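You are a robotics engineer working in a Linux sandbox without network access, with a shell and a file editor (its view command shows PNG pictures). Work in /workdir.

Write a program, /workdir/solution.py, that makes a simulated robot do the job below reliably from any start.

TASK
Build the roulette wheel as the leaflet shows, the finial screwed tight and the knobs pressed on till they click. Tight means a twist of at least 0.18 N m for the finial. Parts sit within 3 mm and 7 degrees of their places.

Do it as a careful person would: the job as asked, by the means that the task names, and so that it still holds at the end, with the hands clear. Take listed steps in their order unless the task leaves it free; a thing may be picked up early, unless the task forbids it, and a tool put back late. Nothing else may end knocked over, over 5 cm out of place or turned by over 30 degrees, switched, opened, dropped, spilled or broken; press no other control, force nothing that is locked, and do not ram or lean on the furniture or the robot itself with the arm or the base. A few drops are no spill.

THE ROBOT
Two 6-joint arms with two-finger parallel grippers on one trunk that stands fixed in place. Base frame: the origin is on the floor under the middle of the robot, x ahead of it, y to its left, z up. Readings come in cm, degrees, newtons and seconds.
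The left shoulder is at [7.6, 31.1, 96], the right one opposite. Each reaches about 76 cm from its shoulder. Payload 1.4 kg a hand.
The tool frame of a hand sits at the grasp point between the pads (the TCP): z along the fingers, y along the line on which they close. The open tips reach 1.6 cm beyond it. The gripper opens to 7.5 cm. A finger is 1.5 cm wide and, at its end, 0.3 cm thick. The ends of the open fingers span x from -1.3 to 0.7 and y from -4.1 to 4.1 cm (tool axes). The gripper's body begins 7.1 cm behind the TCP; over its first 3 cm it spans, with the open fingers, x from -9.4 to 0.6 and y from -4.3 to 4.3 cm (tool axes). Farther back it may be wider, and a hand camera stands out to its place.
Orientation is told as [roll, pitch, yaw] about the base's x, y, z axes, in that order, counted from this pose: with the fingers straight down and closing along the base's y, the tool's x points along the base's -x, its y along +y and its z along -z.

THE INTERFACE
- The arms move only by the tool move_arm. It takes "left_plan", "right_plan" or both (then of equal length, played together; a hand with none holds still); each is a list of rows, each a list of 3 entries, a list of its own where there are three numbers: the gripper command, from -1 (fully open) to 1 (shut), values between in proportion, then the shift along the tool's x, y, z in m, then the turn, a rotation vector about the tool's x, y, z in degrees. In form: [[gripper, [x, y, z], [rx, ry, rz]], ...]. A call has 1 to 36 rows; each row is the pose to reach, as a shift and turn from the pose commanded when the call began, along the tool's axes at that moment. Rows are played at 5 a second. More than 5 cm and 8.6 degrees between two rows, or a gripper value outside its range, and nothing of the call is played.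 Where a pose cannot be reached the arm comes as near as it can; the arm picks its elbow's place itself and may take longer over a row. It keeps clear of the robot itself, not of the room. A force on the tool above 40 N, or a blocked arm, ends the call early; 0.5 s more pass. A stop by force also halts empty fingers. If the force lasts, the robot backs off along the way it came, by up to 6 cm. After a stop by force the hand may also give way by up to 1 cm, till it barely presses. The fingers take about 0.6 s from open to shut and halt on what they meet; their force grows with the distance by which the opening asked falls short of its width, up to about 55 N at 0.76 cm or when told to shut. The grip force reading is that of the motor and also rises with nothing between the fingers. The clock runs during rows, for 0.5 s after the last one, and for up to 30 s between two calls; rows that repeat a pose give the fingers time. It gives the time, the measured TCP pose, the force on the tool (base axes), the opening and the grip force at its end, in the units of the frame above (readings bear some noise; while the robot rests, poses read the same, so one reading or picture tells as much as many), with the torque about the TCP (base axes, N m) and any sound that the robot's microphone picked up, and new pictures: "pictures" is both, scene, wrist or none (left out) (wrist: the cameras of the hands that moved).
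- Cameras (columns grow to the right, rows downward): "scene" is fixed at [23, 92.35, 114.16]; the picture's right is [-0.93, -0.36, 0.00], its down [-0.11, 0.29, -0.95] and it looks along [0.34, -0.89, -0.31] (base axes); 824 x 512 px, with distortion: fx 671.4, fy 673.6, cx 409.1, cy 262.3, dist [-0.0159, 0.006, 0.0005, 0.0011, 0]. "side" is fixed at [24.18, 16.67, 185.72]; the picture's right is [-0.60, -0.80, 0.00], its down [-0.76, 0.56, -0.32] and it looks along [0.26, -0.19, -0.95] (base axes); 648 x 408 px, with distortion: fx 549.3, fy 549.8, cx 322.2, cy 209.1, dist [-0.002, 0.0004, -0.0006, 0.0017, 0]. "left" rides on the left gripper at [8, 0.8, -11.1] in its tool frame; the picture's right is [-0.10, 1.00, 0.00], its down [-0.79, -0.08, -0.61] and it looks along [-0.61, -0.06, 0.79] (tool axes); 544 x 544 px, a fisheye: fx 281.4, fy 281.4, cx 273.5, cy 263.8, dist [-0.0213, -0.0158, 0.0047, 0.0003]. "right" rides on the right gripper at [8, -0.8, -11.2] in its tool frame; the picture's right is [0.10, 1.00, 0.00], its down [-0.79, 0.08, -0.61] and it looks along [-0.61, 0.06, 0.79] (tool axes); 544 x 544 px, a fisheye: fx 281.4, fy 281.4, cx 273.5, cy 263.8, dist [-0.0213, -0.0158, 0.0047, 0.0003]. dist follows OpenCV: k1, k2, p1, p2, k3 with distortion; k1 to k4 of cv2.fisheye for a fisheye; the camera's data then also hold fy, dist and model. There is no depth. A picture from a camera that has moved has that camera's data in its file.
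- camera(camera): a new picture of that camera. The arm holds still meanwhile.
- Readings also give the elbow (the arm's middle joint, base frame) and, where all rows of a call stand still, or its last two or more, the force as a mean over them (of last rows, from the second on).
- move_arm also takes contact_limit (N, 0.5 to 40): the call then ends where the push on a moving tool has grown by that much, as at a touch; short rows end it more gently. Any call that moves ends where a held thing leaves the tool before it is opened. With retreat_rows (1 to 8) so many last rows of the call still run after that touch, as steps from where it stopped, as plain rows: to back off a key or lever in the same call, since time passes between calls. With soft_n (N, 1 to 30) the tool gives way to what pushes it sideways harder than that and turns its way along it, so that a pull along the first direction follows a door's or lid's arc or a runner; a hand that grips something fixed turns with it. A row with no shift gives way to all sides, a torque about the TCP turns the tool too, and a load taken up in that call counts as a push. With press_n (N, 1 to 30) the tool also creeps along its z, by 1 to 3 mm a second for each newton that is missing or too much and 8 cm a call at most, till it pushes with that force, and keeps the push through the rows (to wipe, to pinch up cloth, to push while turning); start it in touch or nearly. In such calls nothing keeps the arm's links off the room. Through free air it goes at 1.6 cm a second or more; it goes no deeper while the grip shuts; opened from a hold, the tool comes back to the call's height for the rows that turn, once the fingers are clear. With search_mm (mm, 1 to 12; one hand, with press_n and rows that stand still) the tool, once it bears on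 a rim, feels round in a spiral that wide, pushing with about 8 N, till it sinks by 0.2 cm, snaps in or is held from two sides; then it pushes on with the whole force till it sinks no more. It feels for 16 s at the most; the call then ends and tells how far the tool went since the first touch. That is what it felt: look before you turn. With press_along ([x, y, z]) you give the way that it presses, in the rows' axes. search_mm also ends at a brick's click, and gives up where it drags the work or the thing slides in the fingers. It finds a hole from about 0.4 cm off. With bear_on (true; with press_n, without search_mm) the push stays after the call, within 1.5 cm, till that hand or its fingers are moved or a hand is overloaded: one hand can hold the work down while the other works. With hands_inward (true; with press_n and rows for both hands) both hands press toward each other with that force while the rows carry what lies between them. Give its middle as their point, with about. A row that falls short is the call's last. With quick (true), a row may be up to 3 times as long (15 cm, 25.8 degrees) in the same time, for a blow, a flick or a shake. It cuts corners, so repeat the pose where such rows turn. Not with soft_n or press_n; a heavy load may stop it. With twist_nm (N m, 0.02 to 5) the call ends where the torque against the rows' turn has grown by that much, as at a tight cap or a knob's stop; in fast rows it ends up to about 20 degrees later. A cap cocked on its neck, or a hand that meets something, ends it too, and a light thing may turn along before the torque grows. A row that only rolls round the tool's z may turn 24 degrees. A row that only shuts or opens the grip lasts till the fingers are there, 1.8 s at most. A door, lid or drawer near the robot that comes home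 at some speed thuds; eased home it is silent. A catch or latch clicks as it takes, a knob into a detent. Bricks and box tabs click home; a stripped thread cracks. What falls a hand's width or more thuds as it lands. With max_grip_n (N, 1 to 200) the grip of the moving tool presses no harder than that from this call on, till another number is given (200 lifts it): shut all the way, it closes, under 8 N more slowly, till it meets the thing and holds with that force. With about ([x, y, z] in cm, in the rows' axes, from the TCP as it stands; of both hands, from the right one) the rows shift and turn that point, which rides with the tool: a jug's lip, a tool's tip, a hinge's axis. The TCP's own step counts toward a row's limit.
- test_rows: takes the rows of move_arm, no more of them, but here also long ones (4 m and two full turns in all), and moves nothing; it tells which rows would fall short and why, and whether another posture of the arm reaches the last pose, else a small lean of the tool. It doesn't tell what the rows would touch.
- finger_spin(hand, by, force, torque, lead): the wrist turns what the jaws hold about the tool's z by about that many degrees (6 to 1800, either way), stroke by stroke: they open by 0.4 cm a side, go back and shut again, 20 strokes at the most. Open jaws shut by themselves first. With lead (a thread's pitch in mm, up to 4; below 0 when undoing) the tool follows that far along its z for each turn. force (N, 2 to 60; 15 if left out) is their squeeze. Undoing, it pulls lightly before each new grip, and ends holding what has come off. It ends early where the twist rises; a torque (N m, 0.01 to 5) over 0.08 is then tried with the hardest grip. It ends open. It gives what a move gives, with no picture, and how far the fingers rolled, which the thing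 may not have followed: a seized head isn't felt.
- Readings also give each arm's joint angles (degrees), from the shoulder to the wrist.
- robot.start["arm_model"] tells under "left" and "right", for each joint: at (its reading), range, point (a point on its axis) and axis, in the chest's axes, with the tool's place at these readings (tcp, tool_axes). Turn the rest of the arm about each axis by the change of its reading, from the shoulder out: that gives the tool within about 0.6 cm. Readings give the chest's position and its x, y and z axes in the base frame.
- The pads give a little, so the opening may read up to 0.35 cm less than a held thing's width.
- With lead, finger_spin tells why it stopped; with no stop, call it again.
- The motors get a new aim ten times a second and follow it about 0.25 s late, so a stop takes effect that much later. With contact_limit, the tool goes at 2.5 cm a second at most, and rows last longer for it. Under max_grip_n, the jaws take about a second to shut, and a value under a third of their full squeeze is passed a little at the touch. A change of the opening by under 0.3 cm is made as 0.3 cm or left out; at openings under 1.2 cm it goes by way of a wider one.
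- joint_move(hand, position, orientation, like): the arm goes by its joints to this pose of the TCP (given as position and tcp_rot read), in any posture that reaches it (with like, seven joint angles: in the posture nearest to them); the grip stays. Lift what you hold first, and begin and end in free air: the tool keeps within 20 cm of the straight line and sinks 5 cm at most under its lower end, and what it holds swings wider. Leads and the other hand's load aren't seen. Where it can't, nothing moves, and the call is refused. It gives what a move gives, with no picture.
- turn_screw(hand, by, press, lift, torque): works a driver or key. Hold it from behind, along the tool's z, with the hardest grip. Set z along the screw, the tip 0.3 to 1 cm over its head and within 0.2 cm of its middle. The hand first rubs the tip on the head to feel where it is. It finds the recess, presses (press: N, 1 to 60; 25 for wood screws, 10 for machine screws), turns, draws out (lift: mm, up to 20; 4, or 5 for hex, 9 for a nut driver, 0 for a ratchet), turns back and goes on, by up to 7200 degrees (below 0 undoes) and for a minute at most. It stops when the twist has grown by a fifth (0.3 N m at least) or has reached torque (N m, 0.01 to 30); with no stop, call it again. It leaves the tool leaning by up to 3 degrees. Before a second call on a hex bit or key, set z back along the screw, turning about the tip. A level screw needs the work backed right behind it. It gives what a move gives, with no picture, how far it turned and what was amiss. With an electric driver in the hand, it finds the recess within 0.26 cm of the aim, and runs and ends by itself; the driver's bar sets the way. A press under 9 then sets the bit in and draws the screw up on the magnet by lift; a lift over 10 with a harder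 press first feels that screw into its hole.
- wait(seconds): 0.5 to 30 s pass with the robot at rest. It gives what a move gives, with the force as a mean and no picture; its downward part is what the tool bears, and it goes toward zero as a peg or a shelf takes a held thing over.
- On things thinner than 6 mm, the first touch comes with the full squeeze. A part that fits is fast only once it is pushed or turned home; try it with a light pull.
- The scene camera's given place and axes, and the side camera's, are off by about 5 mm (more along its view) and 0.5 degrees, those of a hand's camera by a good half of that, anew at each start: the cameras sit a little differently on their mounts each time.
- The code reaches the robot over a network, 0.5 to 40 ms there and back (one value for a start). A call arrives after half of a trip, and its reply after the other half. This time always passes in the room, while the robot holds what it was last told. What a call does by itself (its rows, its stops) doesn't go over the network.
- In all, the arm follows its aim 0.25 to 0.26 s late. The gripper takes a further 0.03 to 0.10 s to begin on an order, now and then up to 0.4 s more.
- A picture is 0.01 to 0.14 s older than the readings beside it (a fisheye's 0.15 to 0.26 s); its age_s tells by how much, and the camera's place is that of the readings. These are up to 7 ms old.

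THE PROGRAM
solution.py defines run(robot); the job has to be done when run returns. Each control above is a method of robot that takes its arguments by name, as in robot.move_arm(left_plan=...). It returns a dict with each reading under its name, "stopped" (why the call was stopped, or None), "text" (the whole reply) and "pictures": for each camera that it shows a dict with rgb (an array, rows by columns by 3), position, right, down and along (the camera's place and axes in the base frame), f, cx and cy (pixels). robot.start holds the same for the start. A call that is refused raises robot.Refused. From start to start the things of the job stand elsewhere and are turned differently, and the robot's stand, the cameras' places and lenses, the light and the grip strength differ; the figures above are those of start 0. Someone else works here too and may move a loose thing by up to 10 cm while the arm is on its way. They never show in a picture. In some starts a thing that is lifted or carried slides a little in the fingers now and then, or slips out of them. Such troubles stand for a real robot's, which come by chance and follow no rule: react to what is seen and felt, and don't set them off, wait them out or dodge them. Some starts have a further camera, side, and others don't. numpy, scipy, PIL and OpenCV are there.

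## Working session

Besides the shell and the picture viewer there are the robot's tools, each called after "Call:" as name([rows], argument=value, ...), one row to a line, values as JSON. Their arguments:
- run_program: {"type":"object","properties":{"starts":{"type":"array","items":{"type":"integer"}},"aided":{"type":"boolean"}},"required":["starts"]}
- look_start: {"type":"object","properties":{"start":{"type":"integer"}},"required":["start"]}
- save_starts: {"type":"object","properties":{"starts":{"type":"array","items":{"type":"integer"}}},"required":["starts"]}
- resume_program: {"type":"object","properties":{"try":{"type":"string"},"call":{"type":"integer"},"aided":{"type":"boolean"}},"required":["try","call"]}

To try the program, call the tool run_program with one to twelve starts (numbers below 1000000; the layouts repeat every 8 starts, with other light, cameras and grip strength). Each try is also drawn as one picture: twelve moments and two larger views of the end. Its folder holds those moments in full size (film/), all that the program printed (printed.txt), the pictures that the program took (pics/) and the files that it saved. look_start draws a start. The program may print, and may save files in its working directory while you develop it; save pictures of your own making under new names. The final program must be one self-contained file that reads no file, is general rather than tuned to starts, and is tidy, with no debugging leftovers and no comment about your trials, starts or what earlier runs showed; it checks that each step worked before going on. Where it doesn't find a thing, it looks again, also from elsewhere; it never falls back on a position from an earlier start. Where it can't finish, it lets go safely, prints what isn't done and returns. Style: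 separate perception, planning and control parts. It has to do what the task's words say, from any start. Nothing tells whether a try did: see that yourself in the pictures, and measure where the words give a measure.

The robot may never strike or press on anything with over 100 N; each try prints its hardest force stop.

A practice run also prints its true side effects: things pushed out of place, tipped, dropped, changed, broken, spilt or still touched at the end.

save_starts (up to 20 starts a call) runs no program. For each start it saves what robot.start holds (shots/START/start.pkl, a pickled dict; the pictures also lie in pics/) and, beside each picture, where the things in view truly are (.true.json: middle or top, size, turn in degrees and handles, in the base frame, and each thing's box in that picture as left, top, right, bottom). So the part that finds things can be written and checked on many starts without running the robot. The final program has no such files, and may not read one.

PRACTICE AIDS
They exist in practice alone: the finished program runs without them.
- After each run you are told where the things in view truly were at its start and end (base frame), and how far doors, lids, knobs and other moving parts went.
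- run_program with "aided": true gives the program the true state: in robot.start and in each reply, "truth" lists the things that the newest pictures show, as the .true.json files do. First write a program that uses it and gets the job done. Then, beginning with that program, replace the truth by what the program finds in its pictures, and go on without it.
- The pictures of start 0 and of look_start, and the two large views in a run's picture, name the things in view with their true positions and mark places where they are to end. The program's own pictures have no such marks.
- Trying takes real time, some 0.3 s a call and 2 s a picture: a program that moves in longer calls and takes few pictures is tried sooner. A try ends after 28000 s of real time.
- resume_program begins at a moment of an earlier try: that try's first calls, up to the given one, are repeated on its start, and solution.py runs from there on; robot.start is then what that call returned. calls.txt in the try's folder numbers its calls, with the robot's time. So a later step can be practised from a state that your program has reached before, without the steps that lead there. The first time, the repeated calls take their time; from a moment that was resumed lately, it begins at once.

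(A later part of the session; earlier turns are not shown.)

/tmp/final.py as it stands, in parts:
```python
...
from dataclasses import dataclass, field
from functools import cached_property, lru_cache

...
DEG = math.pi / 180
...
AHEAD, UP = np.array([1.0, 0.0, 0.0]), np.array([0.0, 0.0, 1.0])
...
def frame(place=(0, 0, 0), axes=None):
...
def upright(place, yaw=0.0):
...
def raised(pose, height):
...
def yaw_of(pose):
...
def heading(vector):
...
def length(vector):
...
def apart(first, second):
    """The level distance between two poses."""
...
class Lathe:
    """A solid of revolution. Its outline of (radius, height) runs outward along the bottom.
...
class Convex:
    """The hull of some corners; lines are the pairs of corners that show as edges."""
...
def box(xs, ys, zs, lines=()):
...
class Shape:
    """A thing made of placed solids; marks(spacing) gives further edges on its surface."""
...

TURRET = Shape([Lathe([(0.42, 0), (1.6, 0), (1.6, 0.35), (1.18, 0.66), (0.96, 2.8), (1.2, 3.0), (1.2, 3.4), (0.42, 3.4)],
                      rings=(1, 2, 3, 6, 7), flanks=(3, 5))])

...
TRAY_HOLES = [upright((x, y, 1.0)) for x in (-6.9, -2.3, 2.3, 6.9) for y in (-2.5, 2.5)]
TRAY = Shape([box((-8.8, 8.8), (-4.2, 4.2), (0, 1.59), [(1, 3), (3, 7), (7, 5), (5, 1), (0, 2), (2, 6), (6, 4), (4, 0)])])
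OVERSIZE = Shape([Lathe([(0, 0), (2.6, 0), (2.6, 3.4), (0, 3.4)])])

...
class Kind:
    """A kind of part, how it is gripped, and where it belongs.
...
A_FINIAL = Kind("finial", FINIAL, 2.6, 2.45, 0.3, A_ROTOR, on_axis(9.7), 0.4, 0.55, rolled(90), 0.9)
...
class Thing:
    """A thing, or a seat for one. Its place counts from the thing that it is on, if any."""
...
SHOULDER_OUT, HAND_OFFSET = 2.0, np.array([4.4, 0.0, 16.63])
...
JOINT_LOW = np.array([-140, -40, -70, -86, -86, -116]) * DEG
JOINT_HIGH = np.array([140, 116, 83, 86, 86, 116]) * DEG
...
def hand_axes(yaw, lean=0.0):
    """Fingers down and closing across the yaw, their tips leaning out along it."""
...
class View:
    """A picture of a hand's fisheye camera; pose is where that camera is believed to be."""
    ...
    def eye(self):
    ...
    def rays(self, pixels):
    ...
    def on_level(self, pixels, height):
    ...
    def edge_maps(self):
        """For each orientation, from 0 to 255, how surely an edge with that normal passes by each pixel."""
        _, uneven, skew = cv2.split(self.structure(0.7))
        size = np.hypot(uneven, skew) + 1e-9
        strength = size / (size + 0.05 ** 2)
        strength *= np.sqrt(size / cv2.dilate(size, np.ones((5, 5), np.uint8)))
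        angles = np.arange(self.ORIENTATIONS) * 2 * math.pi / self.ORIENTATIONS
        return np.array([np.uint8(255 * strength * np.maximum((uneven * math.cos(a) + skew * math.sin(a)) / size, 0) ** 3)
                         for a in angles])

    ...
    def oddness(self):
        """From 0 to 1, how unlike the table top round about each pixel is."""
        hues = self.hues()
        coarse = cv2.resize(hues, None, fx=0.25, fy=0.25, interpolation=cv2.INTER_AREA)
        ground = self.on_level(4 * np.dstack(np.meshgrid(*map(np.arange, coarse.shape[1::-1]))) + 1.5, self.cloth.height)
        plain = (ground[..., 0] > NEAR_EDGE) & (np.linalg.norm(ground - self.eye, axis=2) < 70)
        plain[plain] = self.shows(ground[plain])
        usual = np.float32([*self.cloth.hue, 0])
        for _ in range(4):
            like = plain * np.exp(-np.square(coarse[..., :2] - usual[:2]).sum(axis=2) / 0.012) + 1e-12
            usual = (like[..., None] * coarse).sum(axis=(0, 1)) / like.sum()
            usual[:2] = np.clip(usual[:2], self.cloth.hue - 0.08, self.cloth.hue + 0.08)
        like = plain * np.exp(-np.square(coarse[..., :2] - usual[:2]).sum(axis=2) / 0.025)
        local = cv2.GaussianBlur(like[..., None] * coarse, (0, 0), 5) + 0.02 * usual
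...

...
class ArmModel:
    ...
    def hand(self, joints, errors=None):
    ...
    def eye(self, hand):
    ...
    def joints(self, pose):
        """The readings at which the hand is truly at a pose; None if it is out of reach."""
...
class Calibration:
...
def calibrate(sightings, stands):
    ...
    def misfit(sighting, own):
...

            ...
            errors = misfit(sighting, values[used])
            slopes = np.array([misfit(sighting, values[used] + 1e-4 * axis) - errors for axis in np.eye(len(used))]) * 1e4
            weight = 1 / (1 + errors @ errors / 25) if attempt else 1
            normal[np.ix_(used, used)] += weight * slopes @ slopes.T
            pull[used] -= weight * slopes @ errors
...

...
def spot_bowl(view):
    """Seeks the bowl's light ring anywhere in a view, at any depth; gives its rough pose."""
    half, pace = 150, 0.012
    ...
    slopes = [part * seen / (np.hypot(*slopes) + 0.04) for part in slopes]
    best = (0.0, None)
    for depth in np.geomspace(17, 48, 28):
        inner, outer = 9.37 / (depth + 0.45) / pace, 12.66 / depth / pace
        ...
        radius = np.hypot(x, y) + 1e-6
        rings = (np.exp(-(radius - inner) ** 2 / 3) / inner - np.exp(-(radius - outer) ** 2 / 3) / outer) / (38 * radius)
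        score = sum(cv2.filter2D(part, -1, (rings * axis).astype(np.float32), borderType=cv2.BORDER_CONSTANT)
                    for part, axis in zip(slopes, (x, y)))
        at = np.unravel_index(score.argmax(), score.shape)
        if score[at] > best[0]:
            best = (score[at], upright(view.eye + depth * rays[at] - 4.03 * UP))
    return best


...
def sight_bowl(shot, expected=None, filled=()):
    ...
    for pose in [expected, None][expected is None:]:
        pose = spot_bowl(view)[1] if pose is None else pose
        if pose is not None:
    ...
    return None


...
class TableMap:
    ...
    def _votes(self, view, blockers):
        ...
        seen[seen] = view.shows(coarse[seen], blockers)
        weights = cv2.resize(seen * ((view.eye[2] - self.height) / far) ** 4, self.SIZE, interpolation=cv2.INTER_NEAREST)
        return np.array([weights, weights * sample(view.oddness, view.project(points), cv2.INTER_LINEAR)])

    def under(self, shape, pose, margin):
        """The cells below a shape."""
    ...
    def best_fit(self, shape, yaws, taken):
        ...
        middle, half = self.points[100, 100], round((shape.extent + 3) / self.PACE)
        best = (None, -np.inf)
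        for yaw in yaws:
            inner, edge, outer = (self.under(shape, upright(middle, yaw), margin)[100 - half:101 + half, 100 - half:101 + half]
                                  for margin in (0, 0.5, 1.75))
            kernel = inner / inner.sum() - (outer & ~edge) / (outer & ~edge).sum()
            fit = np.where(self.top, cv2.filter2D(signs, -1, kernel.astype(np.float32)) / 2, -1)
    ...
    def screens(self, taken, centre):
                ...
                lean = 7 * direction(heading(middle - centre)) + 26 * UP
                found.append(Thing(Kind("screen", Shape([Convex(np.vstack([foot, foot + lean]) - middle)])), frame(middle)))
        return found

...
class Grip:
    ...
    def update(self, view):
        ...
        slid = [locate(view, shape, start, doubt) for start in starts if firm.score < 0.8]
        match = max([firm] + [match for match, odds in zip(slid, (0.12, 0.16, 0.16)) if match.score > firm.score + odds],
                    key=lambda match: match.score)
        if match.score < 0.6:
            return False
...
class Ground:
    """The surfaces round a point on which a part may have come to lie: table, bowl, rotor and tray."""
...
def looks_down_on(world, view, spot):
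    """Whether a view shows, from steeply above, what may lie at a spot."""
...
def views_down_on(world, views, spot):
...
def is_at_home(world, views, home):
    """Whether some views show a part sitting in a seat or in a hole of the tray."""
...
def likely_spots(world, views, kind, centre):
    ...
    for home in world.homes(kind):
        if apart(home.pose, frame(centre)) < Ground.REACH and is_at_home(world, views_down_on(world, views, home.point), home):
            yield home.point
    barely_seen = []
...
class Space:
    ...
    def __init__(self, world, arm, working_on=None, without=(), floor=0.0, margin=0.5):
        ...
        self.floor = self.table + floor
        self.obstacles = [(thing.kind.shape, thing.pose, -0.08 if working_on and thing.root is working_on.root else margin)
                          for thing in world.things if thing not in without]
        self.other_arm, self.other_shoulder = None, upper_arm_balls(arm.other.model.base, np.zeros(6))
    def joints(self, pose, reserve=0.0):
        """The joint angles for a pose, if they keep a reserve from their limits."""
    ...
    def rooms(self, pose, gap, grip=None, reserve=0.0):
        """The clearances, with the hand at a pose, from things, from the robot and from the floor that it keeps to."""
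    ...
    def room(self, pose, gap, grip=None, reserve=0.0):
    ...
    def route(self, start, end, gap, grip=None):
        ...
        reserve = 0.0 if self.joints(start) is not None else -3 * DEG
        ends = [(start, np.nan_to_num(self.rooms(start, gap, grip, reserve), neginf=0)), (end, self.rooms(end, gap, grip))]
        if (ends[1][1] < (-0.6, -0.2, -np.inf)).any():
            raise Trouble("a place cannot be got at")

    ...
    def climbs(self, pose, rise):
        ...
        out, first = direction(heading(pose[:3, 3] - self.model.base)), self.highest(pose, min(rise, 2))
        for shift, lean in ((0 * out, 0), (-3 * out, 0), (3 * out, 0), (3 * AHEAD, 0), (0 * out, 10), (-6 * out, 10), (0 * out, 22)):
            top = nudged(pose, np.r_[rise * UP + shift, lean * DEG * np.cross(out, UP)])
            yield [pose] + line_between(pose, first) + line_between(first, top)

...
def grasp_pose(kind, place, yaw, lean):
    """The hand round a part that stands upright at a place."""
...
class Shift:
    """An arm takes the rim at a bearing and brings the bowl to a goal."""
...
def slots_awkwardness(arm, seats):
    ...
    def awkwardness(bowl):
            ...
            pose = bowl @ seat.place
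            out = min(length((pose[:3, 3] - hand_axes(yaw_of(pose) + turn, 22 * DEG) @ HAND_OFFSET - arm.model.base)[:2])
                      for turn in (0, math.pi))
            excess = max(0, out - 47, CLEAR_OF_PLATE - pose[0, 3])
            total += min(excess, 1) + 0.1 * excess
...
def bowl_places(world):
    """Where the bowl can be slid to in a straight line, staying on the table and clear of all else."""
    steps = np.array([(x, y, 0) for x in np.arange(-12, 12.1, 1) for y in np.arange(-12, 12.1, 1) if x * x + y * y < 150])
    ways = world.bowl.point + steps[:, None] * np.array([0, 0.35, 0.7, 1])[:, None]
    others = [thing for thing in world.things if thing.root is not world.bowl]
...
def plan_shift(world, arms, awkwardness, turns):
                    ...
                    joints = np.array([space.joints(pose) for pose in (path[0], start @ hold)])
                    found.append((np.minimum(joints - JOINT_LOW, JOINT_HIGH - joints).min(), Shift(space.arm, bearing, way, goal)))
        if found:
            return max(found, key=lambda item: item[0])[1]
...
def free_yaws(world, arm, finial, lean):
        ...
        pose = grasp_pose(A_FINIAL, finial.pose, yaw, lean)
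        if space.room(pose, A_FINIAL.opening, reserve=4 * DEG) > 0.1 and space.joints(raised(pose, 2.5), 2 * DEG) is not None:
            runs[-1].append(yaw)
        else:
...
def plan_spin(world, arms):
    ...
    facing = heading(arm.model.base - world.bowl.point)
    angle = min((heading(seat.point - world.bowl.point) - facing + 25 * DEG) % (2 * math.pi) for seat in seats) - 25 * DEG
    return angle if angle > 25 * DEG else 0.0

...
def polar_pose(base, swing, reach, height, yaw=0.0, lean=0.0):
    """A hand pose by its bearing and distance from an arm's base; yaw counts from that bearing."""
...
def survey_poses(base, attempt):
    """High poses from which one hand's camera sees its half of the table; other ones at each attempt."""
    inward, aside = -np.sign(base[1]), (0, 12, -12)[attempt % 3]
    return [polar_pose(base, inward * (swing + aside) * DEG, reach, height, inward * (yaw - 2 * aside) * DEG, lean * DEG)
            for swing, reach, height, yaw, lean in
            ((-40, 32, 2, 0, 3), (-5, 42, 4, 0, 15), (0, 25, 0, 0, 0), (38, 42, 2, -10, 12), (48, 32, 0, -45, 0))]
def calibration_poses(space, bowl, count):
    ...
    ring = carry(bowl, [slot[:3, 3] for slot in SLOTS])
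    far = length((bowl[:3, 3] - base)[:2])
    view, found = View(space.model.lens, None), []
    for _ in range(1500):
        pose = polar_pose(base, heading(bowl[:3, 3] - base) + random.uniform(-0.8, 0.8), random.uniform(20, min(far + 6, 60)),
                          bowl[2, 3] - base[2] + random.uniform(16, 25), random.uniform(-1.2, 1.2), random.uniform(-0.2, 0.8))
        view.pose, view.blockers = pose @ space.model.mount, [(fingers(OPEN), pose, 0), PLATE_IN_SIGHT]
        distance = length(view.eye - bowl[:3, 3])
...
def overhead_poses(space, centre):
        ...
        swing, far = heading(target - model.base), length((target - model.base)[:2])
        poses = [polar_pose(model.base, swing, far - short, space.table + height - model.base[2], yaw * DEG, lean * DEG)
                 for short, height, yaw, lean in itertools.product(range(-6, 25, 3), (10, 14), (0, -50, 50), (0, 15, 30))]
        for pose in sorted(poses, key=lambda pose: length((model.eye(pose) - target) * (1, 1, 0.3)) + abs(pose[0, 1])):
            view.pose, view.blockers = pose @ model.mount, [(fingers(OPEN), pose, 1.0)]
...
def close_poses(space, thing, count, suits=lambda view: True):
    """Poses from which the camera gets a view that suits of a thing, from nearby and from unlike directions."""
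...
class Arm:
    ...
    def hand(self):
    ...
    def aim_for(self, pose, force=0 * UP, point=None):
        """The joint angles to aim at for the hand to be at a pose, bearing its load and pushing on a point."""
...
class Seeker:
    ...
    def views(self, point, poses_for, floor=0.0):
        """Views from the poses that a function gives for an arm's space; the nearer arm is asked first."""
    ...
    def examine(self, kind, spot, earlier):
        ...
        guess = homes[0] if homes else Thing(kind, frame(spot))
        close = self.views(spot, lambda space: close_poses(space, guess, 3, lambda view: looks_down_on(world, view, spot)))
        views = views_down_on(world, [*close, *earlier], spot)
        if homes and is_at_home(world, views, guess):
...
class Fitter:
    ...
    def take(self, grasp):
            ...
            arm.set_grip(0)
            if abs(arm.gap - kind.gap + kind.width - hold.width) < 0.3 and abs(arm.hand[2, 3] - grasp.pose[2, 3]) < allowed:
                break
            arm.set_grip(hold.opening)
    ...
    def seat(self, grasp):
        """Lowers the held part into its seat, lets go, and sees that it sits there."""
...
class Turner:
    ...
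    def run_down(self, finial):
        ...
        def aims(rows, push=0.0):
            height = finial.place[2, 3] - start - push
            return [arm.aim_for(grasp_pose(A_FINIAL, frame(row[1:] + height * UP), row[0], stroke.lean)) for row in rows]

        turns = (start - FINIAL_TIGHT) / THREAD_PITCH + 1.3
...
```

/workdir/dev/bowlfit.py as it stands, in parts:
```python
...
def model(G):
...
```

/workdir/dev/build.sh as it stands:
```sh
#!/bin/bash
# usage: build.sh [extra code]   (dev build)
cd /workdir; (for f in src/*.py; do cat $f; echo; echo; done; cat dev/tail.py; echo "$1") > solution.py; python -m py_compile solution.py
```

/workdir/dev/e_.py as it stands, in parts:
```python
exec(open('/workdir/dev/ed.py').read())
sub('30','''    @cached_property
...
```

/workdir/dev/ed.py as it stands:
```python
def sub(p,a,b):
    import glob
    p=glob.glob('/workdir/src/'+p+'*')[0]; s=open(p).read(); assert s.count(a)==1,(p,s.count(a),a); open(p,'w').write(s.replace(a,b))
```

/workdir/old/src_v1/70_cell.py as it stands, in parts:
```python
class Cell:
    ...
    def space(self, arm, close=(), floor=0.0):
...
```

```bash
cd /workdir; cp -r src /tmp/src_before_tidy; cat > /tmp/e1.py <<'EOF'
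exec(open('/workdir/dev/ed.py').read())
sub('20','''TURRET = Shape([Lathe([(0.42, 0), (1.6, 0), (1.6, 0.35), (1.18, 0.66), (0.96, 2.8), (1.2, 3.0), (1.2, 3.4), (0.42, 3.4)],
                      rings=(1, 2, 3, 6, 7), flanks=(3, 5))])''','''TURRET = Shape([Lathe([(0.42, 0), (1.6, 0), (1.6, 0.35), (1.18, 0.66), (0.96, 2.8), (1.2, 3.0), (1.2, 3.4),
                       (0.42, 3.4)], rings=(1, 2, 3, 6, 7), flanks=(3, 5))])''')
sub('20','''TRAY = Shape([box((-8.8, 8.8), (-4.2, 4.2), (0, 1.59), [(1, 3), (3, 7), (7, 5), (5, 1), (0, 2), (2, 6), (6, 4), (4, 0)])])''',
'''TRAY = Shape([box((-8.8, 8.8), (-4.2, 4.2), (0, 1.59),
                  [(1, 3), (3, 7), (7, 5), (5, 1), (0, 2), (2, 6), (6, 4), (4, 0)])])''')
sub('30','''        return np.array([np.uint8(255 * strength * np.maximum((uneven * math.cos(a) + skew * math.sin(a)) / size, 0) ** 3)
                         for a in angles])''','''        agreements = (np.maximum((uneven * math.cos(a) + skew * math.sin(a)) / size, 0) for a in angles)
        return np.array([np.uint8(255 * strength * agreement ** 3) for agreement in agreements])''')
sub('30','''        ground = self.on_level(4 * np.dstack(np.meshgrid(*map(np.arange, coarse.shape[1::-1]))) + 1.5, self.cloth.height)
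''','''        pixels = 4 * np.dstack(np.meshgrid(*map(np.arange, coarse.shape[1::-1]))) + 1.5
        ground = self.on_level(pixels, self.cloth.height)
''')
sub('35','''            slopes = np.array([misfit(sighting, values[used] + 1e-4 * axis) - errors for axis in np.eye(len(used))]) * 1e4
''','''            slopes = np.array([misfit(sighting, values[used] + 1e-4 * axis) - errors
                               for axis in np.eye(len(used))]) * 1e4
''')
sub('35','''        rings = (np.exp(-(radius - inner) ** 2 / 3) / inner - np.exp(-(radius - outer) ** 2 / 3) / outer) / (38 * radius)
''','''        rings = np.exp(-(radius - inner) ** 2 / 3) / inner - np.exp(-(radius - outer) ** 2 / 3) / outer
        rings /= 38 * radius
''')
sub('35','''    """Seeks the bowl's light ring anywhere in a view, at any depth; gives its rough pose."""''','''    """Seeks the bowl's light ring anywhere in a view, at any depth; gives its rough pose, or None."""''')
sub('35','''    best = (0.0, None)
    for depth''','''    best, pose = 0.0, None
    for depth''')
sub('35','''        if score[at] > best[0]:
            best = (score[at], upright(view.eye + depth * rays[at] - 4.03 * UP))
    return best
''','''        if score[at] > best:
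            best, pose = score[at], upright(view.eye + depth * rays[at] - 4.03 * UP)
    return pose
''')
sub('35','spot_bowl(view)[1] if','spot_bowl(view) if')
sub('37','''        weights = cv2.resize(seen * ((view.eye[2] - self.height) / far) ** 4, self.SIZE, interpolation=cv2.INTER_NEAREST)
''','''        steepness = (view.eye[2] - self.height) / far
        weights = cv2.resize(seen * steepness ** 4, self.SIZE, interpolation=cv2.INTER_NEAREST)
''')
sub('37','''        best = (None, -np.inf)
        for yaw in yaws:
            inner, edge, outer = (self.under(shape, upright(middle, yaw), margin)[100 - half:101 + half, 100 - half:101 + half]
                                  for margin in (0, 0.5, 1.75))
''','''        best, window = (None, -np.inf), (slice(100 - half, 101 + half),) * 2
        for yaw in yaws:
            inner, edge, outer = (self.under(shape, upright(middle, yaw), margin)[window] for margin in (0, 0.5, 1.75))
''')
sub('37','''                found.append(Thing(Kind("screen", Shape([Convex(np.vstack([foot, foot + lean]) - middle)])), frame(middle)))
''','''                shape = Shape([Convex(np.vstack([foot, foot + lean]) - middle)])
                found.append(Thing(Kind("screen", shape), frame(middle)))
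''')
sub('39','''        match = max([firm] + [match for match, odds in zip(slid, (0.12, 0.16, 0.16)) if match.score > firm.score + odds],
                    key=lambda match: match.score)
''','''        better = [match for match, odds in zip(slid, (0.12, 0.16, 0.16)) if match.score > firm.score + odds]
        match = max([firm] + better, key=lambda match: match.score)
''')
sub('40','''        if apart(home.pose, frame(centre)) < Ground.REACH and is_at_home(world, views_down_on(world, views, home.point), home):
''','''        within_reach = apart(home.pose, frame(centre)) < Ground.REACH
        if within_reach and is_at_home(world, views_down_on(world, views, home.point), home):
''')
sub('50','''        self.obstacles = [(thing.kind.shape, thing.pose, -0.08 if working_on and thing.root is working_on.root else margin)
''','''        work = working_on.root if working_on else None
        self.obstacles = [(thing.kind.shape, thing.pose, -0.08 if thing.root is work else margin)
''')
sub('50','''        ends = [(start, np.nan_to_num(self.rooms(start, gap, grip, reserve), neginf=0)), (end, self.rooms(end, gap, grip))]
''','''        ends = [(start, np.nan_to_num(self.rooms(start, gap, grip, reserve), neginf=0)),
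                (end, self.rooms(end, gap, grip))]
''')
sub('50','''        for shift, lean in ((0 * out, 0), (-3 * out, 0), (3 * out, 0), (3 * AHEAD, 0), (0 * out, 10), (-6 * out, 10), (0 * out, 22)):
''','''        for shift, lean in ((0 * out, 0), (-3 * out, 0), (3 * out, 0), (3 * AHEAD, 0),
                            (0 * out, 10), (-6 * out, 10), (0 * out, 22)):
''')
sub('53','''            out = min(length((pose[:3, 3] - hand_axes(yaw_of(pose) + turn, 22 * DEG) @ HAND_OFFSET - arm.model.base)[:2])
                      for turn in (0, math.pi))
''','''            wrists = [pose[:3, 3] - hand_axes(yaw_of(pose) + turn, 22 * DEG) @ HAND_OFFSET for turn in (0, math.pi)]
            out = min(length((wrist - arm.model.base)[:2]) for wrist in wrists)
''')
sub('53','''    steps = np.array([(x, y, 0) for x in np.arange(-12, 12.1, 1) for y in np.arange(-12, 12.1, 1) if x * x + y * y < 150])
''','''    steps = np.array([(x, y, 0.0) for x in range(-12, 13) for y in range(-12, 13) if x * x + y * y < 150])
''')
sub('53','''                    found.append((np.minimum(joints - JOINT_LOW, JOINT_HIGH - joints).min(), Shift(space.arm, bearing, way, goal)))
''','''                    play = np.minimum(joints - JOINT_LOW, JOINT_HIGH - joints).min()
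                    found.append((play, Shift(space.arm, bearing, way, goal)))
''')
sub('53','''        if space.room(pose, A_FINIAL.opening, reserve=4 * DEG) > 0.1 and space.joints(raised(pose, 2.5), 2 * DEG) is not None:
''','''        can_rise = space.joints(raised(pose, 2.5), 2 * DEG) is not None
        if can_rise and space.room(pose, A_FINIAL.opening, reserve=4 * DEG) > 0.1:
''')
sub('53','''    angle = min((heading(seat.point - world.bowl.point) - facing + 25 * DEG) % (2 * math.pi) for seat in seats) - 25 * DEG
''','''    bearings = np.array([heading(seat.point - world.bowl.point) for seat in seats])
    angle = ((bearings - facing + 25 * DEG) % (2 * math.pi)).min() - 25 * DEG
''')
sub('55','''    return [polar_pose(base, inward * (swing + aside) * DEG, reach, height, inward * (yaw - 2 * aside) * DEG, lean * DEG)
''','''    return [polar_pose(base, inward * (swing + aside), reach, height, inward * (yaw - 2 * aside), lean * DEG)
''')
sub('55','''    inward, aside = -np.sign(base[1]), (0, 12, -12)[attempt % 3]''','''    inward, aside = -np.sign(base[1]) * DEG, (0, 12, -12)[attempt % 3]''')
sub('55','''        pose = polar_pose(base, heading(bowl[:3, 3] - base) + random.uniform(-0.8, 0.8), random.uniform(20, min(far + 6, 60)),
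                          bowl[2, 3] - base[2] + random.uniform(16, 25), random.uniform(-1.2, 1.2), random.uniform(-0.2, 0.8))
''','''        swing, reach, height, yaw, lean = random.uniform((-0.8, 20, 16, -1.2, -0.2), (0.8, farthest, 25, 1.2, 0.8))
        pose = polar_pose(base, heading(bowl[:3, 3] - base) + swing, reach, bowl[2, 3] - base[2] + height, yaw, lean)
''')
sub('55','''    far = length((bowl[:3, 3] - base)[:2])
    view, found = View(space.model.lens, None), []
    for _ in range(1500):
        swing''','''    farthest = min(length((bowl[:3, 3] - base)[:2]) + 6, 60)
    view, found = View(space.model.lens, None), []
    for _ in range(1500):
        swing''')
sub('55','''        poses = [polar_pose(model.base, swing, far - short, space.table + height - model.base[2], yaw * DEG, lean * DEG)
                 for short, height, yaw, lean in itertools.product(range(-6, 25, 3), (10, 14), (0, -50, 50), (0, 15, 30))]
''','''        choices = itertools.product(range(-6, 25, 3), (10, 14), (0, -50, 50), (0, 15, 30))
        poses = [polar_pose(model.base, swing, far - short, space.table + height - model.base[2], yaw * DEG, lean * DEG)
                 for short, height, yaw, lean in choices]
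''')
sub('75','''        close = self.views(spot, lambda space: close_poses(space, guess, 3, lambda view: looks_down_on(world, view, spot)))
''','''        close = self.views(spot, lambda space: close_poses(space, guess, 3, partial(looks_down_on, world, spot=spot)))
''')
sub('00','from functools import cached_property, lru_cache','from functools import cached_property, lru_cache, partial')
sub('80','''            if abs(arm.gap - kind.gap + kind.width - hold.width) < 0.3 and abs(arm.hand[2, 3] - grasp.pose[2, 3]) < allowed:
''','''            gap_is_right = abs(arm.gap - kind.gap + kind.width - hold.width) < 0.3
            if gap_is_right and abs(arm.hand[2, 3] - grasp.pose[2, 3]) < allowed:
''')
sub('85','''            return [arm.aim_for(grasp_pose(A_FINIAL, frame(row[1:] + height * UP), row[0], stroke.lean)) for row in rows]
''','''            poses = [grasp_pose(A_FINIAL, frame(row[1:] + height * UP), row[0], stroke.lean) for row in rows]
            return [arm.aim_for(pose) for pose in poses]
''')
EOF
python /tmp/e1.py && python dev/final.py /tmp/final_try.py; grep -n "spot_bowl" dev/*.py | head; cat dev/tail.py
```

```text
long lines: 0 of 3129
unused: []
unused in edges {'eye'}
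unused in edges {'eye'}
dev/t1.py:8:        v=s.view(); sc,T=spot_bowl(v); m=fit_bowl(v,T,spread(1.5,1.5,4*DEG,.5),yaw_known=False)
dev/t_spot.py:8:        t=time.time(); sc,T=spot_bowl(v); t=time.time()-t

# ---------------- dev harness ----------------
import pickle, os, time, traceback, copy, sys, glob
np.set_printoptions(precision=2,suppress=True,linewidth=200)
LOG=[]; T0=time.time(); BASE=[0]; SHOTLOG=[]
def note(*a,quiet=False):
    s=' '.join(('%.2f'%x if isinstance(x,float) else str(x)) for x in a)
    with open('quiet.txt' if quiet else 'notes.txt','a') as f: f.write('[%d %.0fs] '%(BASE[0]+len(LOG),time.time()-T0)+s+'\n')
def where(): return ' <'.join('%s:%d'%(f.name,f.lineno) for f in traceback.extract_tb(sys.exc_info()[2])[::-1][:5])
class Recorder:
    def __init__(s,robot): s._r=robot; s.start=robot.start; s.Refused=robot.Refused
    def __getattr__(s,name):
        if name.startswith('_'): raise AttributeError(name)
        f=getattr(s._r,name)
        def call(**kw):
            try: rep=f(**kw)
            except s.Refused as e: note('REFUSED',e); raise
            keep={k:v for k,v in rep.items() if k not in('scene','side','left','right')}
            LOG.append(name)
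            with open('log.pkl','ab') as g: pickle.dump((name,kw,keep),g)
            if rep.get('stopped'): note('STOPPED',name,rep['stopped'])
            if rep.get('heard'): note('HEARD',rep['heard'])
            for l in rep['text'].split('\n'):
                if 'out of reach' in l: note('SHORT',l[:200])
            return rep
        return call
def named():
    N={id(v):k for k,v in globals().items() if isinstance(v,(Shape,Lathe,Convex,Kind)) or (isinstance(v,type) and v.__module__==__name__)}
    return N
def mark(job):
    N=named(); N[id(type(job))]='Job'
    class Pick(pickle.Pickler):
        def persistent_id(s,o): return 'robot' if isinstance(o,Recorder) else N.get(id(o))
    n=BASE[0]+len(LOG); T=job.world.table; keep=T.points; T.points=None
    with open('ck_%d.pkl'%n,'wb') as f: Pick(f).dump(job)
    T.points=keep
def restore(path,robot):
    class U(pickle.Unpickler):
        def persistent_load(s,k): return robot if k=='robot' else globals()[k]
    job=U(open(path,'rb')).load(); T=job.world.table; T.points=T.place(np.dstack(np.meshgrid(*map(np.arange,T.SIZE)))); return job
real_run=run
def run(robot):
    r=Recorder(robot); pickle.dump(robot.start,open('log.pkl','wb'))
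    try:
        if robot.start.get('time',0)>0.5 and RESUME:
            t=robot.start['time']; path=[p for p in RESUME if abs(restore('../'+p,r).cell.link.reply['time']-t)<1.5 or len(RESUME)==1][0]
            job=restore('../'+path,r); BASE[0]=int(path.split('_')[-1][:-4]); keep=Job
            globals()['Job']=lambda robot:job; job.MOST_SETBACKS=job.setbacks+MORE
            if 'main' in globals(): return main(job)
        else: Job.MOST_SETBACKS=MORE
        real_run(r); note('END')
    except Exception: note(traceback.format_exc()); print(traceback.format_exc()[-600:])
RESUME=[]; MORE=10
def keep_dev(world,views,point,kind):
    N=named()
    class Pick(pickle.Pickler):
        def persistent_id(s,o): return N.get(id(o))
    V=[copy.copy(v) for v in views]
    for v in V:
        for k in ('tones','edge_maps','oddness'): v.__dict__.pop(k,None)
    T=world.table; keep=T.points; T.points=None
    with open('seek_%d.pkl'%(BASE[0]+len(LOG)),'wb') as f: Pick(f).dump((world,V,point,kind))
    T.points=keep
def drops(plan):
    """plan: {kind name: [fraction of the carry, or None, for each carry of that kind]}"""
    real=Cell.travel; done=[]
    def travel(self,arm,pose,floor=0.0):
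        g=arm.grip
        if g and not any(g is d for d in done) and not g.home.fallen and plan.get(g.kind.name):
            done.append(g); f=plan[g.kind.name].pop(0)
            if f is not None:
                path=Space(self.world,arm,floor=floor,margin=0.3).route(arm.hand,pose,arm.gap,g)
                d=np.cumsum([length(b[:3,3]-a[:3,3]) for a,b in zip([arm.hand]+path,path)]); k=max(1,int(np.searchsorted(d,f*d[-1])))
                arm.follow(path[:k],3.0); note('DROP',g.kind.name,f,(arm.hand@g.pose)[:3,3])
                arm.opening=arm.gap+0.8; arm.grip=None; arm.follow(path[k:k+3] or path[-1:],3.0); arm.set_grip(0)
                raise Missing(Thing(g.kind,arm.hand@g.pose),'was dropped on purpose')
        return real(self,arm,pose,floor)
    Cell.travel=travel
class Enough(Exception): pass
def until(test):
    """ends a resumed try at the first mark at which test(job) holds"""
    global mark
    real=mark
    def mark(job):
        real(job)
        if test(job): raise Trouble('the practice is over')
```

```bash
cd /workdir; dev/build.sh; df -h . | tail -1; du -sh runs; free -m | head -2
```

```text
/dev/vda        252G   24G   58G  30% /
22G	runs
               total        used        free      shared  buff/cache   available
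Mem:            3984         388        3004          13         849        3596
```

Call:
run_program(starts=[248,249,250,251,252,253,254,255])

```text
start 248: the program ran to its end; ended at 1739 s after 773 calls; force stops 0; side effects: none; picture: runs/061_start248/film.png
truly, at the start (base frame, cm): roulette bowl middle [59.9, 4.3, 76.8], turned -91.0 degrees; ball bearing middle [49.1, 28.6, 74.5], turned -85.0 degrees; roulette rotor middle [67.3, -22.5, 79.0], turned -92.0 degrees; turret middle [42.5, 28.5, 75.7], turned -119.0 degrees; handle cross middle [65.0, 27.5, 74.7], turned -45.0 degrees; ball deflector middle [48.8, -19.2, 76.0], turned -89.0 degrees; ball deflector middle [48.9, -23.8, 76.0], turned -89.0 degrees; ball deflector middle [48.9, -28.4, 76.0], turned -89.0 degrees; ball deflector middle [49.0, -33.0, 76.0], turned -89.0 degrees; ball deflector middle [53.8, -19.2, 76.0], turned -89.0 degrees; ball deflector middle [53.9, -23.8, 76.0], turned -89.0 degrees; ball deflector middle [53.9, -28.4, 76.0], turned -89.0 degrees; ball deflector middle [54.0, -33.0, 76.0], turned -89.0 degrees; finial middle [46.6, 34.2, 75.7], turned -92.0 degrees; handle knob middle [55.0, 36.3, 74.9], turned -78.0 degrees; handle knob middle [56.8, 44.2, 74.9], turned -95.0 degrees
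truly, at the end (base frame, cm): roulette bowl middle [50.9, 6.9, 76.8], turned 9.0 degrees; ball bearing middle [50.9, 6.9, 75.5], turned 101.0 degrees; roulette rotor middle [51.0, 6.9, 81.0], turned -101.0 degrees; turret middle [51.0, 7.0, 82.1], turned 174.0 degrees; handle cross middle [51.0, 6.9, 84.5], turned -116.0 degrees; ball deflector middle [61.9, 8.7, 78.0], turned -81.0 degrees; ball deflector middle [60.0, 0.4, 78.0], turned -36.0 degrees; ball deflector middle [41.8, 13.4, 78.0], turned 144.0 degrees; ball deflector middle [39.9, 5.1, 78.0], turned 100.0 degrees; ball deflector middle [52.8, -4.1, 78.0], turned 9.0 degrees; ball deflector middle [57.4, 16.0, 78.0], turned -127.0 degrees; ball deflector middle [49.0, 17.9, 78.0], turned -171.0 degrees; ball deflector middle [44.4, -2.2, 78.0], turned 55.0 degrees; finial middle [51.0, 6.9, 86.7], turned 174.0 degrees; handle knob middle [55.2, 4.9, 85.3], turned 67.0 degrees; handle knob middle [53.1, 11.1, 85.3], turned 132.0 degrees
The wheel is built.

start 249: the program ran to its end; ended at 1820 s after 781 calls; force stops 0; side effects: none; picture: runs/061_start249/film.png
truly, at the start (base frame, cm): roulette bowl middle [47.4, 4.2, 76.8], turned -45.0 degrees; ball bearing middle [17.7, 12.0, 74.5], turned -66.0 degrees; roulette rotor middle [71.6, -11.0, 79.0], turned -41.0 degrees; turret middle [27.6, 14.7, 75.7], turned -43.0 degrees; handle cross middle [33.5, 22.9, 74.7], turned -23.0 degrees; ball deflector middle [53.6, -22.8, 76.0], turned -48.0 degrees; ball deflector middle [56.7, -26.2, 76.0], turned -48.0 degrees; ball deflector middle [59.8, -29.6, 76.0], turned -48.0 degrees; ball deflector middle [62.8, -33.0, 76.0], turned -48.0 degrees; ball deflector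 middle [57.3, -19.4, 76.0], turned -48.0 degrees; ball deflector middle [60.4, -22.9, 76.0], turned -48.0 degrees; ball deflector middle [63.5, -26.3, 76.0], turned -48.0 degrees; ball deflector middle [66.6, -29.7, 76.0], turned -48.0 degrees; finial middle [23.7, 7.0, 75.7], turned -18.0 degrees; handle knob middle [17.4, 20.2, 74.9], turned -43.0 degrees; handle knob middle [20.9, 18.1, 74.9], turned -16.0 degrees
truly, at the end (base frame, cm): roulette bowl middle [42.7, -3.9, 76.8], turned 9.0 degrees; ball bearing middle [42.7, -3.9, 75.5], turned 173.0 degrees; roulette rotor middle [42.7, -3.9, 81.0], turned 15.0 degrees; turret middle [42.7, -3.8, 82.1], turned -35.0 degrees; handle cross middle [42.7, -3.8, 84.5], turned -54.0 degrees; ball deflector middle [44.4, -14.9, 78.0], turned 9.0 degrees; ball deflector middle [53.7, -2.1, 78.0], turned 99.0 degrees; ball deflector middle [49.2, 5.1, 78.0], turned 54.0 degrees; ball deflector middle [33.6, 2.6, 78.0], turned 145.0 degrees; ball deflector middle [51.7, -10.4, 78.0], turned 144.0 degrees; ball deflector middle [36.2, -13.0, 78.0], turned 53.0 degrees; ball deflector middle [31.7, -5.7, 78.0], turned 99.0 degrees; ball deflector middle [40.9, 7.1, 78.0], turned 9.0 degrees; finial middle [42.7, -3.9, 86.7], turned -59.0 degrees; handle knob middle [39.0, -6.5, 85.3], turned -43.0 degrees; handle knob middle [40.0, -0.1, 85.3], turned -143.0 degrees
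The wheel is built.

start 250: the program ran to its end; ended at 1383 s after 648 calls; force stops 0; side effects: none; picture: runs/061_start250/film.png
truly, at the start (base frame, cm): roulette bowl middle [34.1, -30.6, 76.8], turned -91.0 degrees; ball bearing middle [17.6, -7.5, 74.5], turned -86.0 degrees; roulette rotor middle [42.3, -59.8, 79.0], turned -89.0 degrees; turret middle [28.1, -7.8, 75.7], turned -94.0 degrees; handle cross middle [43.6, -6.9, 74.7], turned -18.0 degrees; ball deflector middle [22.8, -51.2, 76.0], turned -100.0 degrees; ball deflector middle [22.0, -55.7, 76.0], turned -100.0 degrees; ball deflector middle [21.2, -60.3, 76.0], turned -100.0 degrees; ball deflector middle [20.4, -64.8, 76.0], turned -100.0 degrees; ball deflector middle [27.7, -52.1, 76.0], turned -100.0 degrees; ball deflector middle [26.9, -56.6, 76.0], turned -100.0 degrees; ball deflector middle [26.1, -61.2, 76.0], turned -100.0 degrees; ball deflector middle [25.3, -65.7, 76.0], turned -100.0 degrees; finial middle [18.2, 0.9, 75.7], turned -86.0 degrees; handle knob middle [26.8, -12.2, 74.9], turned -75.0 degrees; handle knob middle [40.9, 8.2, 74.9], turned -94.0 degrees
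truly, at the end (base frame, cm): roulette bowl middle [34.1, -30.6, 76.8], turned -91.0 degrees; ball bearing middle [34.2, -30.6, 75.5], turned 72.0 degrees; roulette rotor middle [34.2, -30.6, 81.0], turned 128.0 degrees; turret middle [34.1, -30.6, 82.1], turned 41.0 degrees; handle cross middle [34.1, -30.6, 84.5], turned 130.0 degrees; ball deflector middle [41.9, -38.7, 78.0], turned -46.0 degrees; ball deflector middle [26.4, -22.6, 78.0], turned -46.0 degrees; ball deflector middle [45.3, -30.9, 78.0], turned -91.0 degrees; ball deflector middle [23.0, -30.4, 78.0], turned 89.0 degrees; ball deflector middle [34.4, -19.5, 78.0], turned -1.0 degrees; ball deflector middle [33.9, -41.7, 78.0], turned -1.0 degrees; ball deflector middle [42.2, -22.9, 78.0], turned 44.0 degrees; ball deflector middle [26.1, -38.3, 78.0], turned 44.0 degrees; finial middle [34.2, -30.6, 86.7], turned 77.0 degrees; handle knob middle [37.6, -27.7, 85.3], turned -127.0 degrees; handle knob middle [37.1, -34.1, 85.3], turned -149.0 degrees
The wheel is built.

start 251: the program ran to its end; ended at 1530 s after 706 calls; force stops 0; side effects: none; picture: runs/061_start251/film.png
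truly, at the start (base frame, cm): roulette bowl middle [32.9, -30.8, 76.8], turned -89.0 degrees; ball bearing middle [22.3, -5.6, 74.5], turned -118.0 degrees; roulette rotor middle [42.8, -61.1, 79.0], turned -94.0 degrees; turret middle [29.3, -6.4, 75.7], turned -73.0 degrees; handle cross middle [42.5, -4.9, 74.7], turned -10.0 degrees; ball deflector middle [20.3, -52.5, 76.0], turned -84.0 degrees; ball deflector middle [20.7, -57.1, 76.0], turned -84.0 degrees; ball deflector middle [21.2, -61.7, 76.0], turned -84.0 degrees; ball deflector middle [21.6, -66.3, 76.0], turned -84.0 degrees; ball deflector middle [25.3, -52.0, 76.0], turned -84.0 degrees; ball deflector middle [25.7, -56.6, 76.0], turned -84.0 degrees; ball deflector middle [26.2, -61.2, 76.0], turned -84.0 degrees; ball deflector middle [26.6, -65.8, 76.0], turned -84.0 degrees; finial middle [21.7, 2.2, 75.7], turned -79.0 degrees; handle knob middle [33.5, -3.7, 74.9], turned -86.0 degrees; handle knob middle [40.5, 9.4, 74.9], turned -102.0 degrees
truly, at the end (base frame, cm): roulette bowl middle [33.1, -30.0, 76.8], turned -130.0 degrees; ball bearing middle [33.0, -30.0, 75.5], turned -16.0 degrees; roulette rotor middle [33.0, -30.0, 81.0], turned 132.0 degrees; turret middle [33.0, -30.0, 82.1], turned 68.0 degrees; handle cross middle [33.0, -30.1, 84.5], turned 139.0 degrees; ball deflector middle [33.9, -41.2, 78.0], turned -86.0 degrees; ball deflector middle [32.1, -18.9, 78.0], turned -85.0 degrees; ball deflector middle [21.9, -30.9, 78.0], turned 5.0 degrees; ball deflector middle [41.5, -37.3, 78.0], turned -130.0 degrees; ball deflector middle [24.6, -22.8, 78.0], turned 50.0 degrees; ball deflector middle [40.3, -21.6, 78.0], turned -39.0 degrees; ball deflector middle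 [25.8, -38.6, 78.0], turned -40.0 degrees; ball deflector middle [44.1, -29.1, 78.0], turned 6.0 degrees; finial middle [33.0, -30.0, 86.7], turned 40.0 degrees; handle knob middle [29.5, -27.1, 85.3], turned -122.0 degrees; handle knob middle [36.0, -26.6, 85.3], turned -144.0 degrees
The wheel is built.

start 252: the program ran to its end; ended at 1815 s after 794 calls; force stops 0; side effects: none; picture: runs/061_start252/film.png
truly, at the start (base frame, cm): roulette bowl middle [45.7, 2.4, 76.8], turned -46.0 degrees; ball bearing middle [22.5, 9.0, 74.5], turned -54.0 degrees; roulette rotor middle [72.7, -15.3, 79.0], turned -39.0 degrees; turret middle [26.4, 15.0, 75.7], turned -63.0 degrees; handle cross middle [33.6, 23.0, 74.7], turned 0.0 degrees; ball deflector middle [50.3, -26.1, 76.0], turned -41.0 degrees; ball deflector middle [53.8, -29.1, 76.0], turned -41.0 degrees; ball deflector middle [57.3, -32.1, 76.0], turned -41.0 degrees; ball deflector middle [60.7, -35.1, 76.0], turned -41.0 degrees; ball deflector middle [53.6, -22.3, 76.0], turned -41.0 degrees; ball deflector middle [57.0, -25.3, 76.0], turned -41.0 degrees; ball deflector middle [60.5, -28.3, 76.0], turned -41.0 degrees; ball deflector middle [64.0, -31.3, 76.0], turned -41.0 degrees; finial middle [18.4, 5.9, 75.7], turned -54.0 degrees; handle knob middle [18.1, 15.0, 74.9], turned -52.0 degrees; handle knob middle [24.1, 35.5, 74.9], turned -17.0 degrees
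truly, at the end (base frame, cm): roulette bowl middle [43.7, -5.8, 76.8], turned 6.0 degrees; ball bearing middle [43.7, -5.8, 75.5], turned 144.0 degrees; roulette rotor middle [43.7, -5.8, 81.0], turned 106.0 degrees; turret middle [43.7, -5.8, 82.1], turned 19.0 degrees; handle cross middle [43.6, -5.7, 84.5], turned 122.0 degrees; ball deflector middle [52.3, -12.8, 78.0], turned 141.0 degrees; ball deflector middle [44.8, -16.9, 78.0], turned 6.0 degrees; ball deflector middle [35.1, 1.2, 78.0], turned 141.0 degrees; ball deflector middle [50.7, 2.9, 78.0], turned 51.0 degrees; ball deflector middle [36.6, -14.4, 78.0], turned 51.0 degrees; ball deflector middle [54.8, -4.7, 78.0], turned 96.0 degrees; ball deflector middle [32.6, -6.9, 78.0], turned 95.0 degrees; ball deflector middle [42.6, 5.3, 78.0], turned 5.0 degrees; finial middle [43.7, -5.8, 86.7], turned 148.0 degrees; handle knob middle [39.8, -8.2, 85.3], turned 27.0 degrees; handle knob middle [47.5, -3.3, 85.3], turned 35.0 degrees
The wheel is built.

start 253: the program ran to its end; ended at 1443 s after 668 calls; force stops 0; side effects: none; picture: runs/061_start253/film.png
truly, at the start (base frame, cm): roulette bowl middle [32.8, -30.3, 76.8], turned -91.0 degrees; ball bearing middle [24.6, -5.4, 74.5], turned -119.0 degrees; roulette rotor middle [43.0, -58.8, 79.0], turned -90.0 degrees; turret middle [29.2, -11.8, 75.7], turned -83.0 degrees; handle cross middle [45.7, -6.5, 74.7], turned -51.0 degrees; ball deflector middle [24.5, -50.3, 76.0], turned -104.0 degrees; ball deflector middle [23.3, -54.7, 76.0], turned -104.0 degrees; ball deflector middle [22.2, -59.2, 76.0], turned -104.0 degrees; ball deflector middle [21.0, -63.6, 76.0], turned -104.0 degrees; ball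 deflector middle [29.3, -51.5, 76.0], turned -104.0 degrees; ball deflector middle [28.2, -56.0, 76.0], turned -104.0 degrees; ball deflector middle [27.0, -60.4, 76.0], turned -104.0 degrees; ball deflector middle [25.9, -64.9, 76.0], turned -104.0 degrees; finial middle [19.9, -11.7, 75.7], turned -106.0 degrees; handle knob middle [30.9, -2.9, 74.9], turned -66.0 degrees; handle knob middle [17.0, -5.1, 74.9], turned -126.0 degrees
truly, at the end (base frame, cm): roulette bowl middle [32.5, -31.7, 76.8], turned -146.0 degrees; ball bearing middle [32.5, -31.7, 75.5], turned -89.0 degrees; roulette rotor middle [32.5, -31.7, 81.0], turned 136.0 degrees; turret middle [32.5, -31.7, 82.1], turned 63.0 degrees; handle cross middle [32.5, -31.7, 84.5], turned 140.0 degrees; ball deflector middle [23.3, -37.9, 78.0], turned -56.0 degrees; ball deflector middle [43.4, -33.7, 78.0], turned -12.0 degrees; ball deflector middle [34.6, -20.7, 78.0], turned -101.0 degrees; ball deflector middle [38.7, -40.9, 78.0], turned 33.0 degrees; ball deflector middle [26.3, -22.4, 78.0], turned 34.0 degrees; ball deflector middle [41.7, -25.4, 78.0], turned -56.0 degrees; ball deflector middle [30.4, -42.6, 78.0], turned -101.0 degrees; ball deflector middle [21.6, -29.5, 78.0], turned -10.0 degrees; finial middle [32.5, -31.7, 86.7], turned 45.0 degrees; handle knob middle [29.5, -35.3, 85.3], turned -126.0 degrees; handle knob middle [28.9, -28.8, 85.3], turned -115.0 degrees
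The wheel is built.

start 254: the program ran to its end; ended at 1799 s after 788 calls; force stops 0; side effects: none; picture: runs/061_start254/film.png
truly, at the start (base frame, cm): roulette bowl middle [47.5, 4.5, 76.8], turned -43.0 degrees; ball bearing middle [22.4, 11.8, 74.5], turned -20.0 degrees; roulette rotor middle [71.6, -14.8, 79.0], turned -51.0 degrees; turret middle [27.0, 14.7, 75.7], turned -44.0 degrees; handle cross middle [34.8, 28.4, 74.7], turned 2.0 degrees; ball deflector middle [51.2, -22.8, 76.0], turned -54.0 degrees; ball deflector middle [53.9, -26.5, 76.0], turned -54.0 degrees; ball deflector middle [56.7, -30.2, 76.0], turned -54.0 degrees; ball deflector middle [59.4, -33.9, 76.0], turned -54.0 degrees; ball deflector middle [55.2, -19.9, 76.0], turned -54.0 degrees; ball deflector middle [58.0, -23.6, 76.0], turned -54.0 degrees; ball deflector middle [60.7, -27.3, 76.0], turned -54.0 degrees; ball deflector middle [63.4, -31.0, 76.0], turned -54.0 degrees; finial middle [20.5, 2.8, 75.7], turned -9.0 degrees; handle knob middle [18.2, 20.9, 74.9], turned -31.0 degrees; handle knob middle [19.8, 16.8, 74.9], turned -56.0 degrees
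truly, at the end (base frame, cm): roulette bowl middle [43.9, -4.4, 76.8], turned 10.0 degrees; ball bearing middle [43.9, -4.4, 75.5], turned -90.0 degrees; roulette rotor middle [43.9, -4.3, 81.0], turned 80.0 degrees; turret middle [43.8, -4.3, 82.1], turned 46.0 degrees; handle cross middle [43.8, -4.4, 84.5], turned 125.0 degrees; ball deflector middle [53.0, -10.8, 78.0], turned 145.0 degrees; ball deflector middle [45.7, -15.4, 78.0], turned 10.0 degrees; ball deflector middle [54.9, -2.5, 78.0], turned 98.0 degrees; ball deflector middle [34.8, 2.1, 78.0], turned 144.0 degrees; ball deflector middle [37.4, -13.5, 78.0], turned 55.0 degrees; ball deflector middle [32.9, -6.2, 78.0], turned 98.0 degrees; ball deflector middle [42.1, 6.6, 78.0], turned 9.0 degrees; ball deflector middle [50.3, 4.7, 78.0], turned 54.0 degrees; finial middle [43.9, -4.3, 86.7], turned 19.0 degrees; handle knob middle [46.5, -8.1, 85.3], turned -21.0 degrees; handle knob middle [40.1, -7.1, 85.3], turned -6.0 degrees
The wheel is built.

start 255: the program ran to its end; ended at 1454 s after 684 calls; force stops 0; side effects: none; picture: runs/061_start255/film.png
truly, at the start (base frame, cm): roulette bowl middle [33.8, -30.9, 76.8], turned -92.0 degrees; ball bearing middle [18.9, -9.2, 74.5], turned -76.0 degrees; roulette rotor middle [43.0, -59.0, 79.0], turned -83.0 degrees; turret middle [29.5, -7.8, 75.7], turned -116.0 degrees; handle cross middle [40.0, -7.5, 74.7], turned -45.0 degrees; ball deflector middle [19.8, -52.5, 76.0], turned -80.0 degrees; ball deflector middle [20.6, -57.0, 76.0], turned -80.0 degrees; ball deflector middle [21.4, -61.5, 76.0], turned -80.0 degrees; ball deflector middle [22.2, -66.0, 76.0], turned -80.0 degrees; ball deflector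 middle [24.8, -51.6, 76.0], turned -80.0 degrees; ball deflector middle [25.6, -56.1, 76.0], turned -80.0 degrees; ball deflector middle [26.4, -60.7, 76.0], turned -80.0 degrees; ball deflector middle [27.1, -65.2, 76.0], turned -80.0 degrees; finial middle [18.4, -1.0, 75.7], turned -115.0 degrees; handle knob middle [26.7, -3.2, 74.9], turned -78.0 degrees; handle knob middle [32.1, 7.7, 74.9], turned -60.0 degrees
truly, at the end (base frame, cm): roulette bowl middle [33.2, -31.8, 76.8], turned -130.0 degrees; ball bearing middle [33.2, -31.8, 75.5], turned 174.0 degrees; roulette rotor middle [33.2, -31.8, 81.0], turned 116.0 degrees; turret middle [33.2, -31.8, 82.1], turned -1.0 degrees; handle cross middle [33.2, -31.8, 84.5], turned 112.0 degrees; ball deflector middle [24.6, -24.6, 78.0], turned 51.0 degrees; ball deflector middle [22.1, -32.8, 78.0], turned 5.0 degrees; ball deflector middle [32.1, -20.7, 78.0], turned -85.0 degrees; ball deflector middle [41.7, -38.9, 78.0], turned 49.0 degrees; ball deflector middle [40.3, -23.2, 78.0], turned -40.0 degrees; ball deflector middle [26.0, -40.3, 78.0], turned -40.0 degrees; ball deflector middle [34.2, -42.9, 78.0], turned -85.0 degrees; ball deflector middle [44.3, -30.8, 78.0], turned 5.0 degrees; finial middle [33.2, -31.8, 86.7], turned 2.0 degrees; handle knob middle [28.9, -33.5, 85.3], turned -156.0 degrees; handle knob middle [31.5, -27.5, 85.3], turned -111.0 degrees
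The wheel is built.
```

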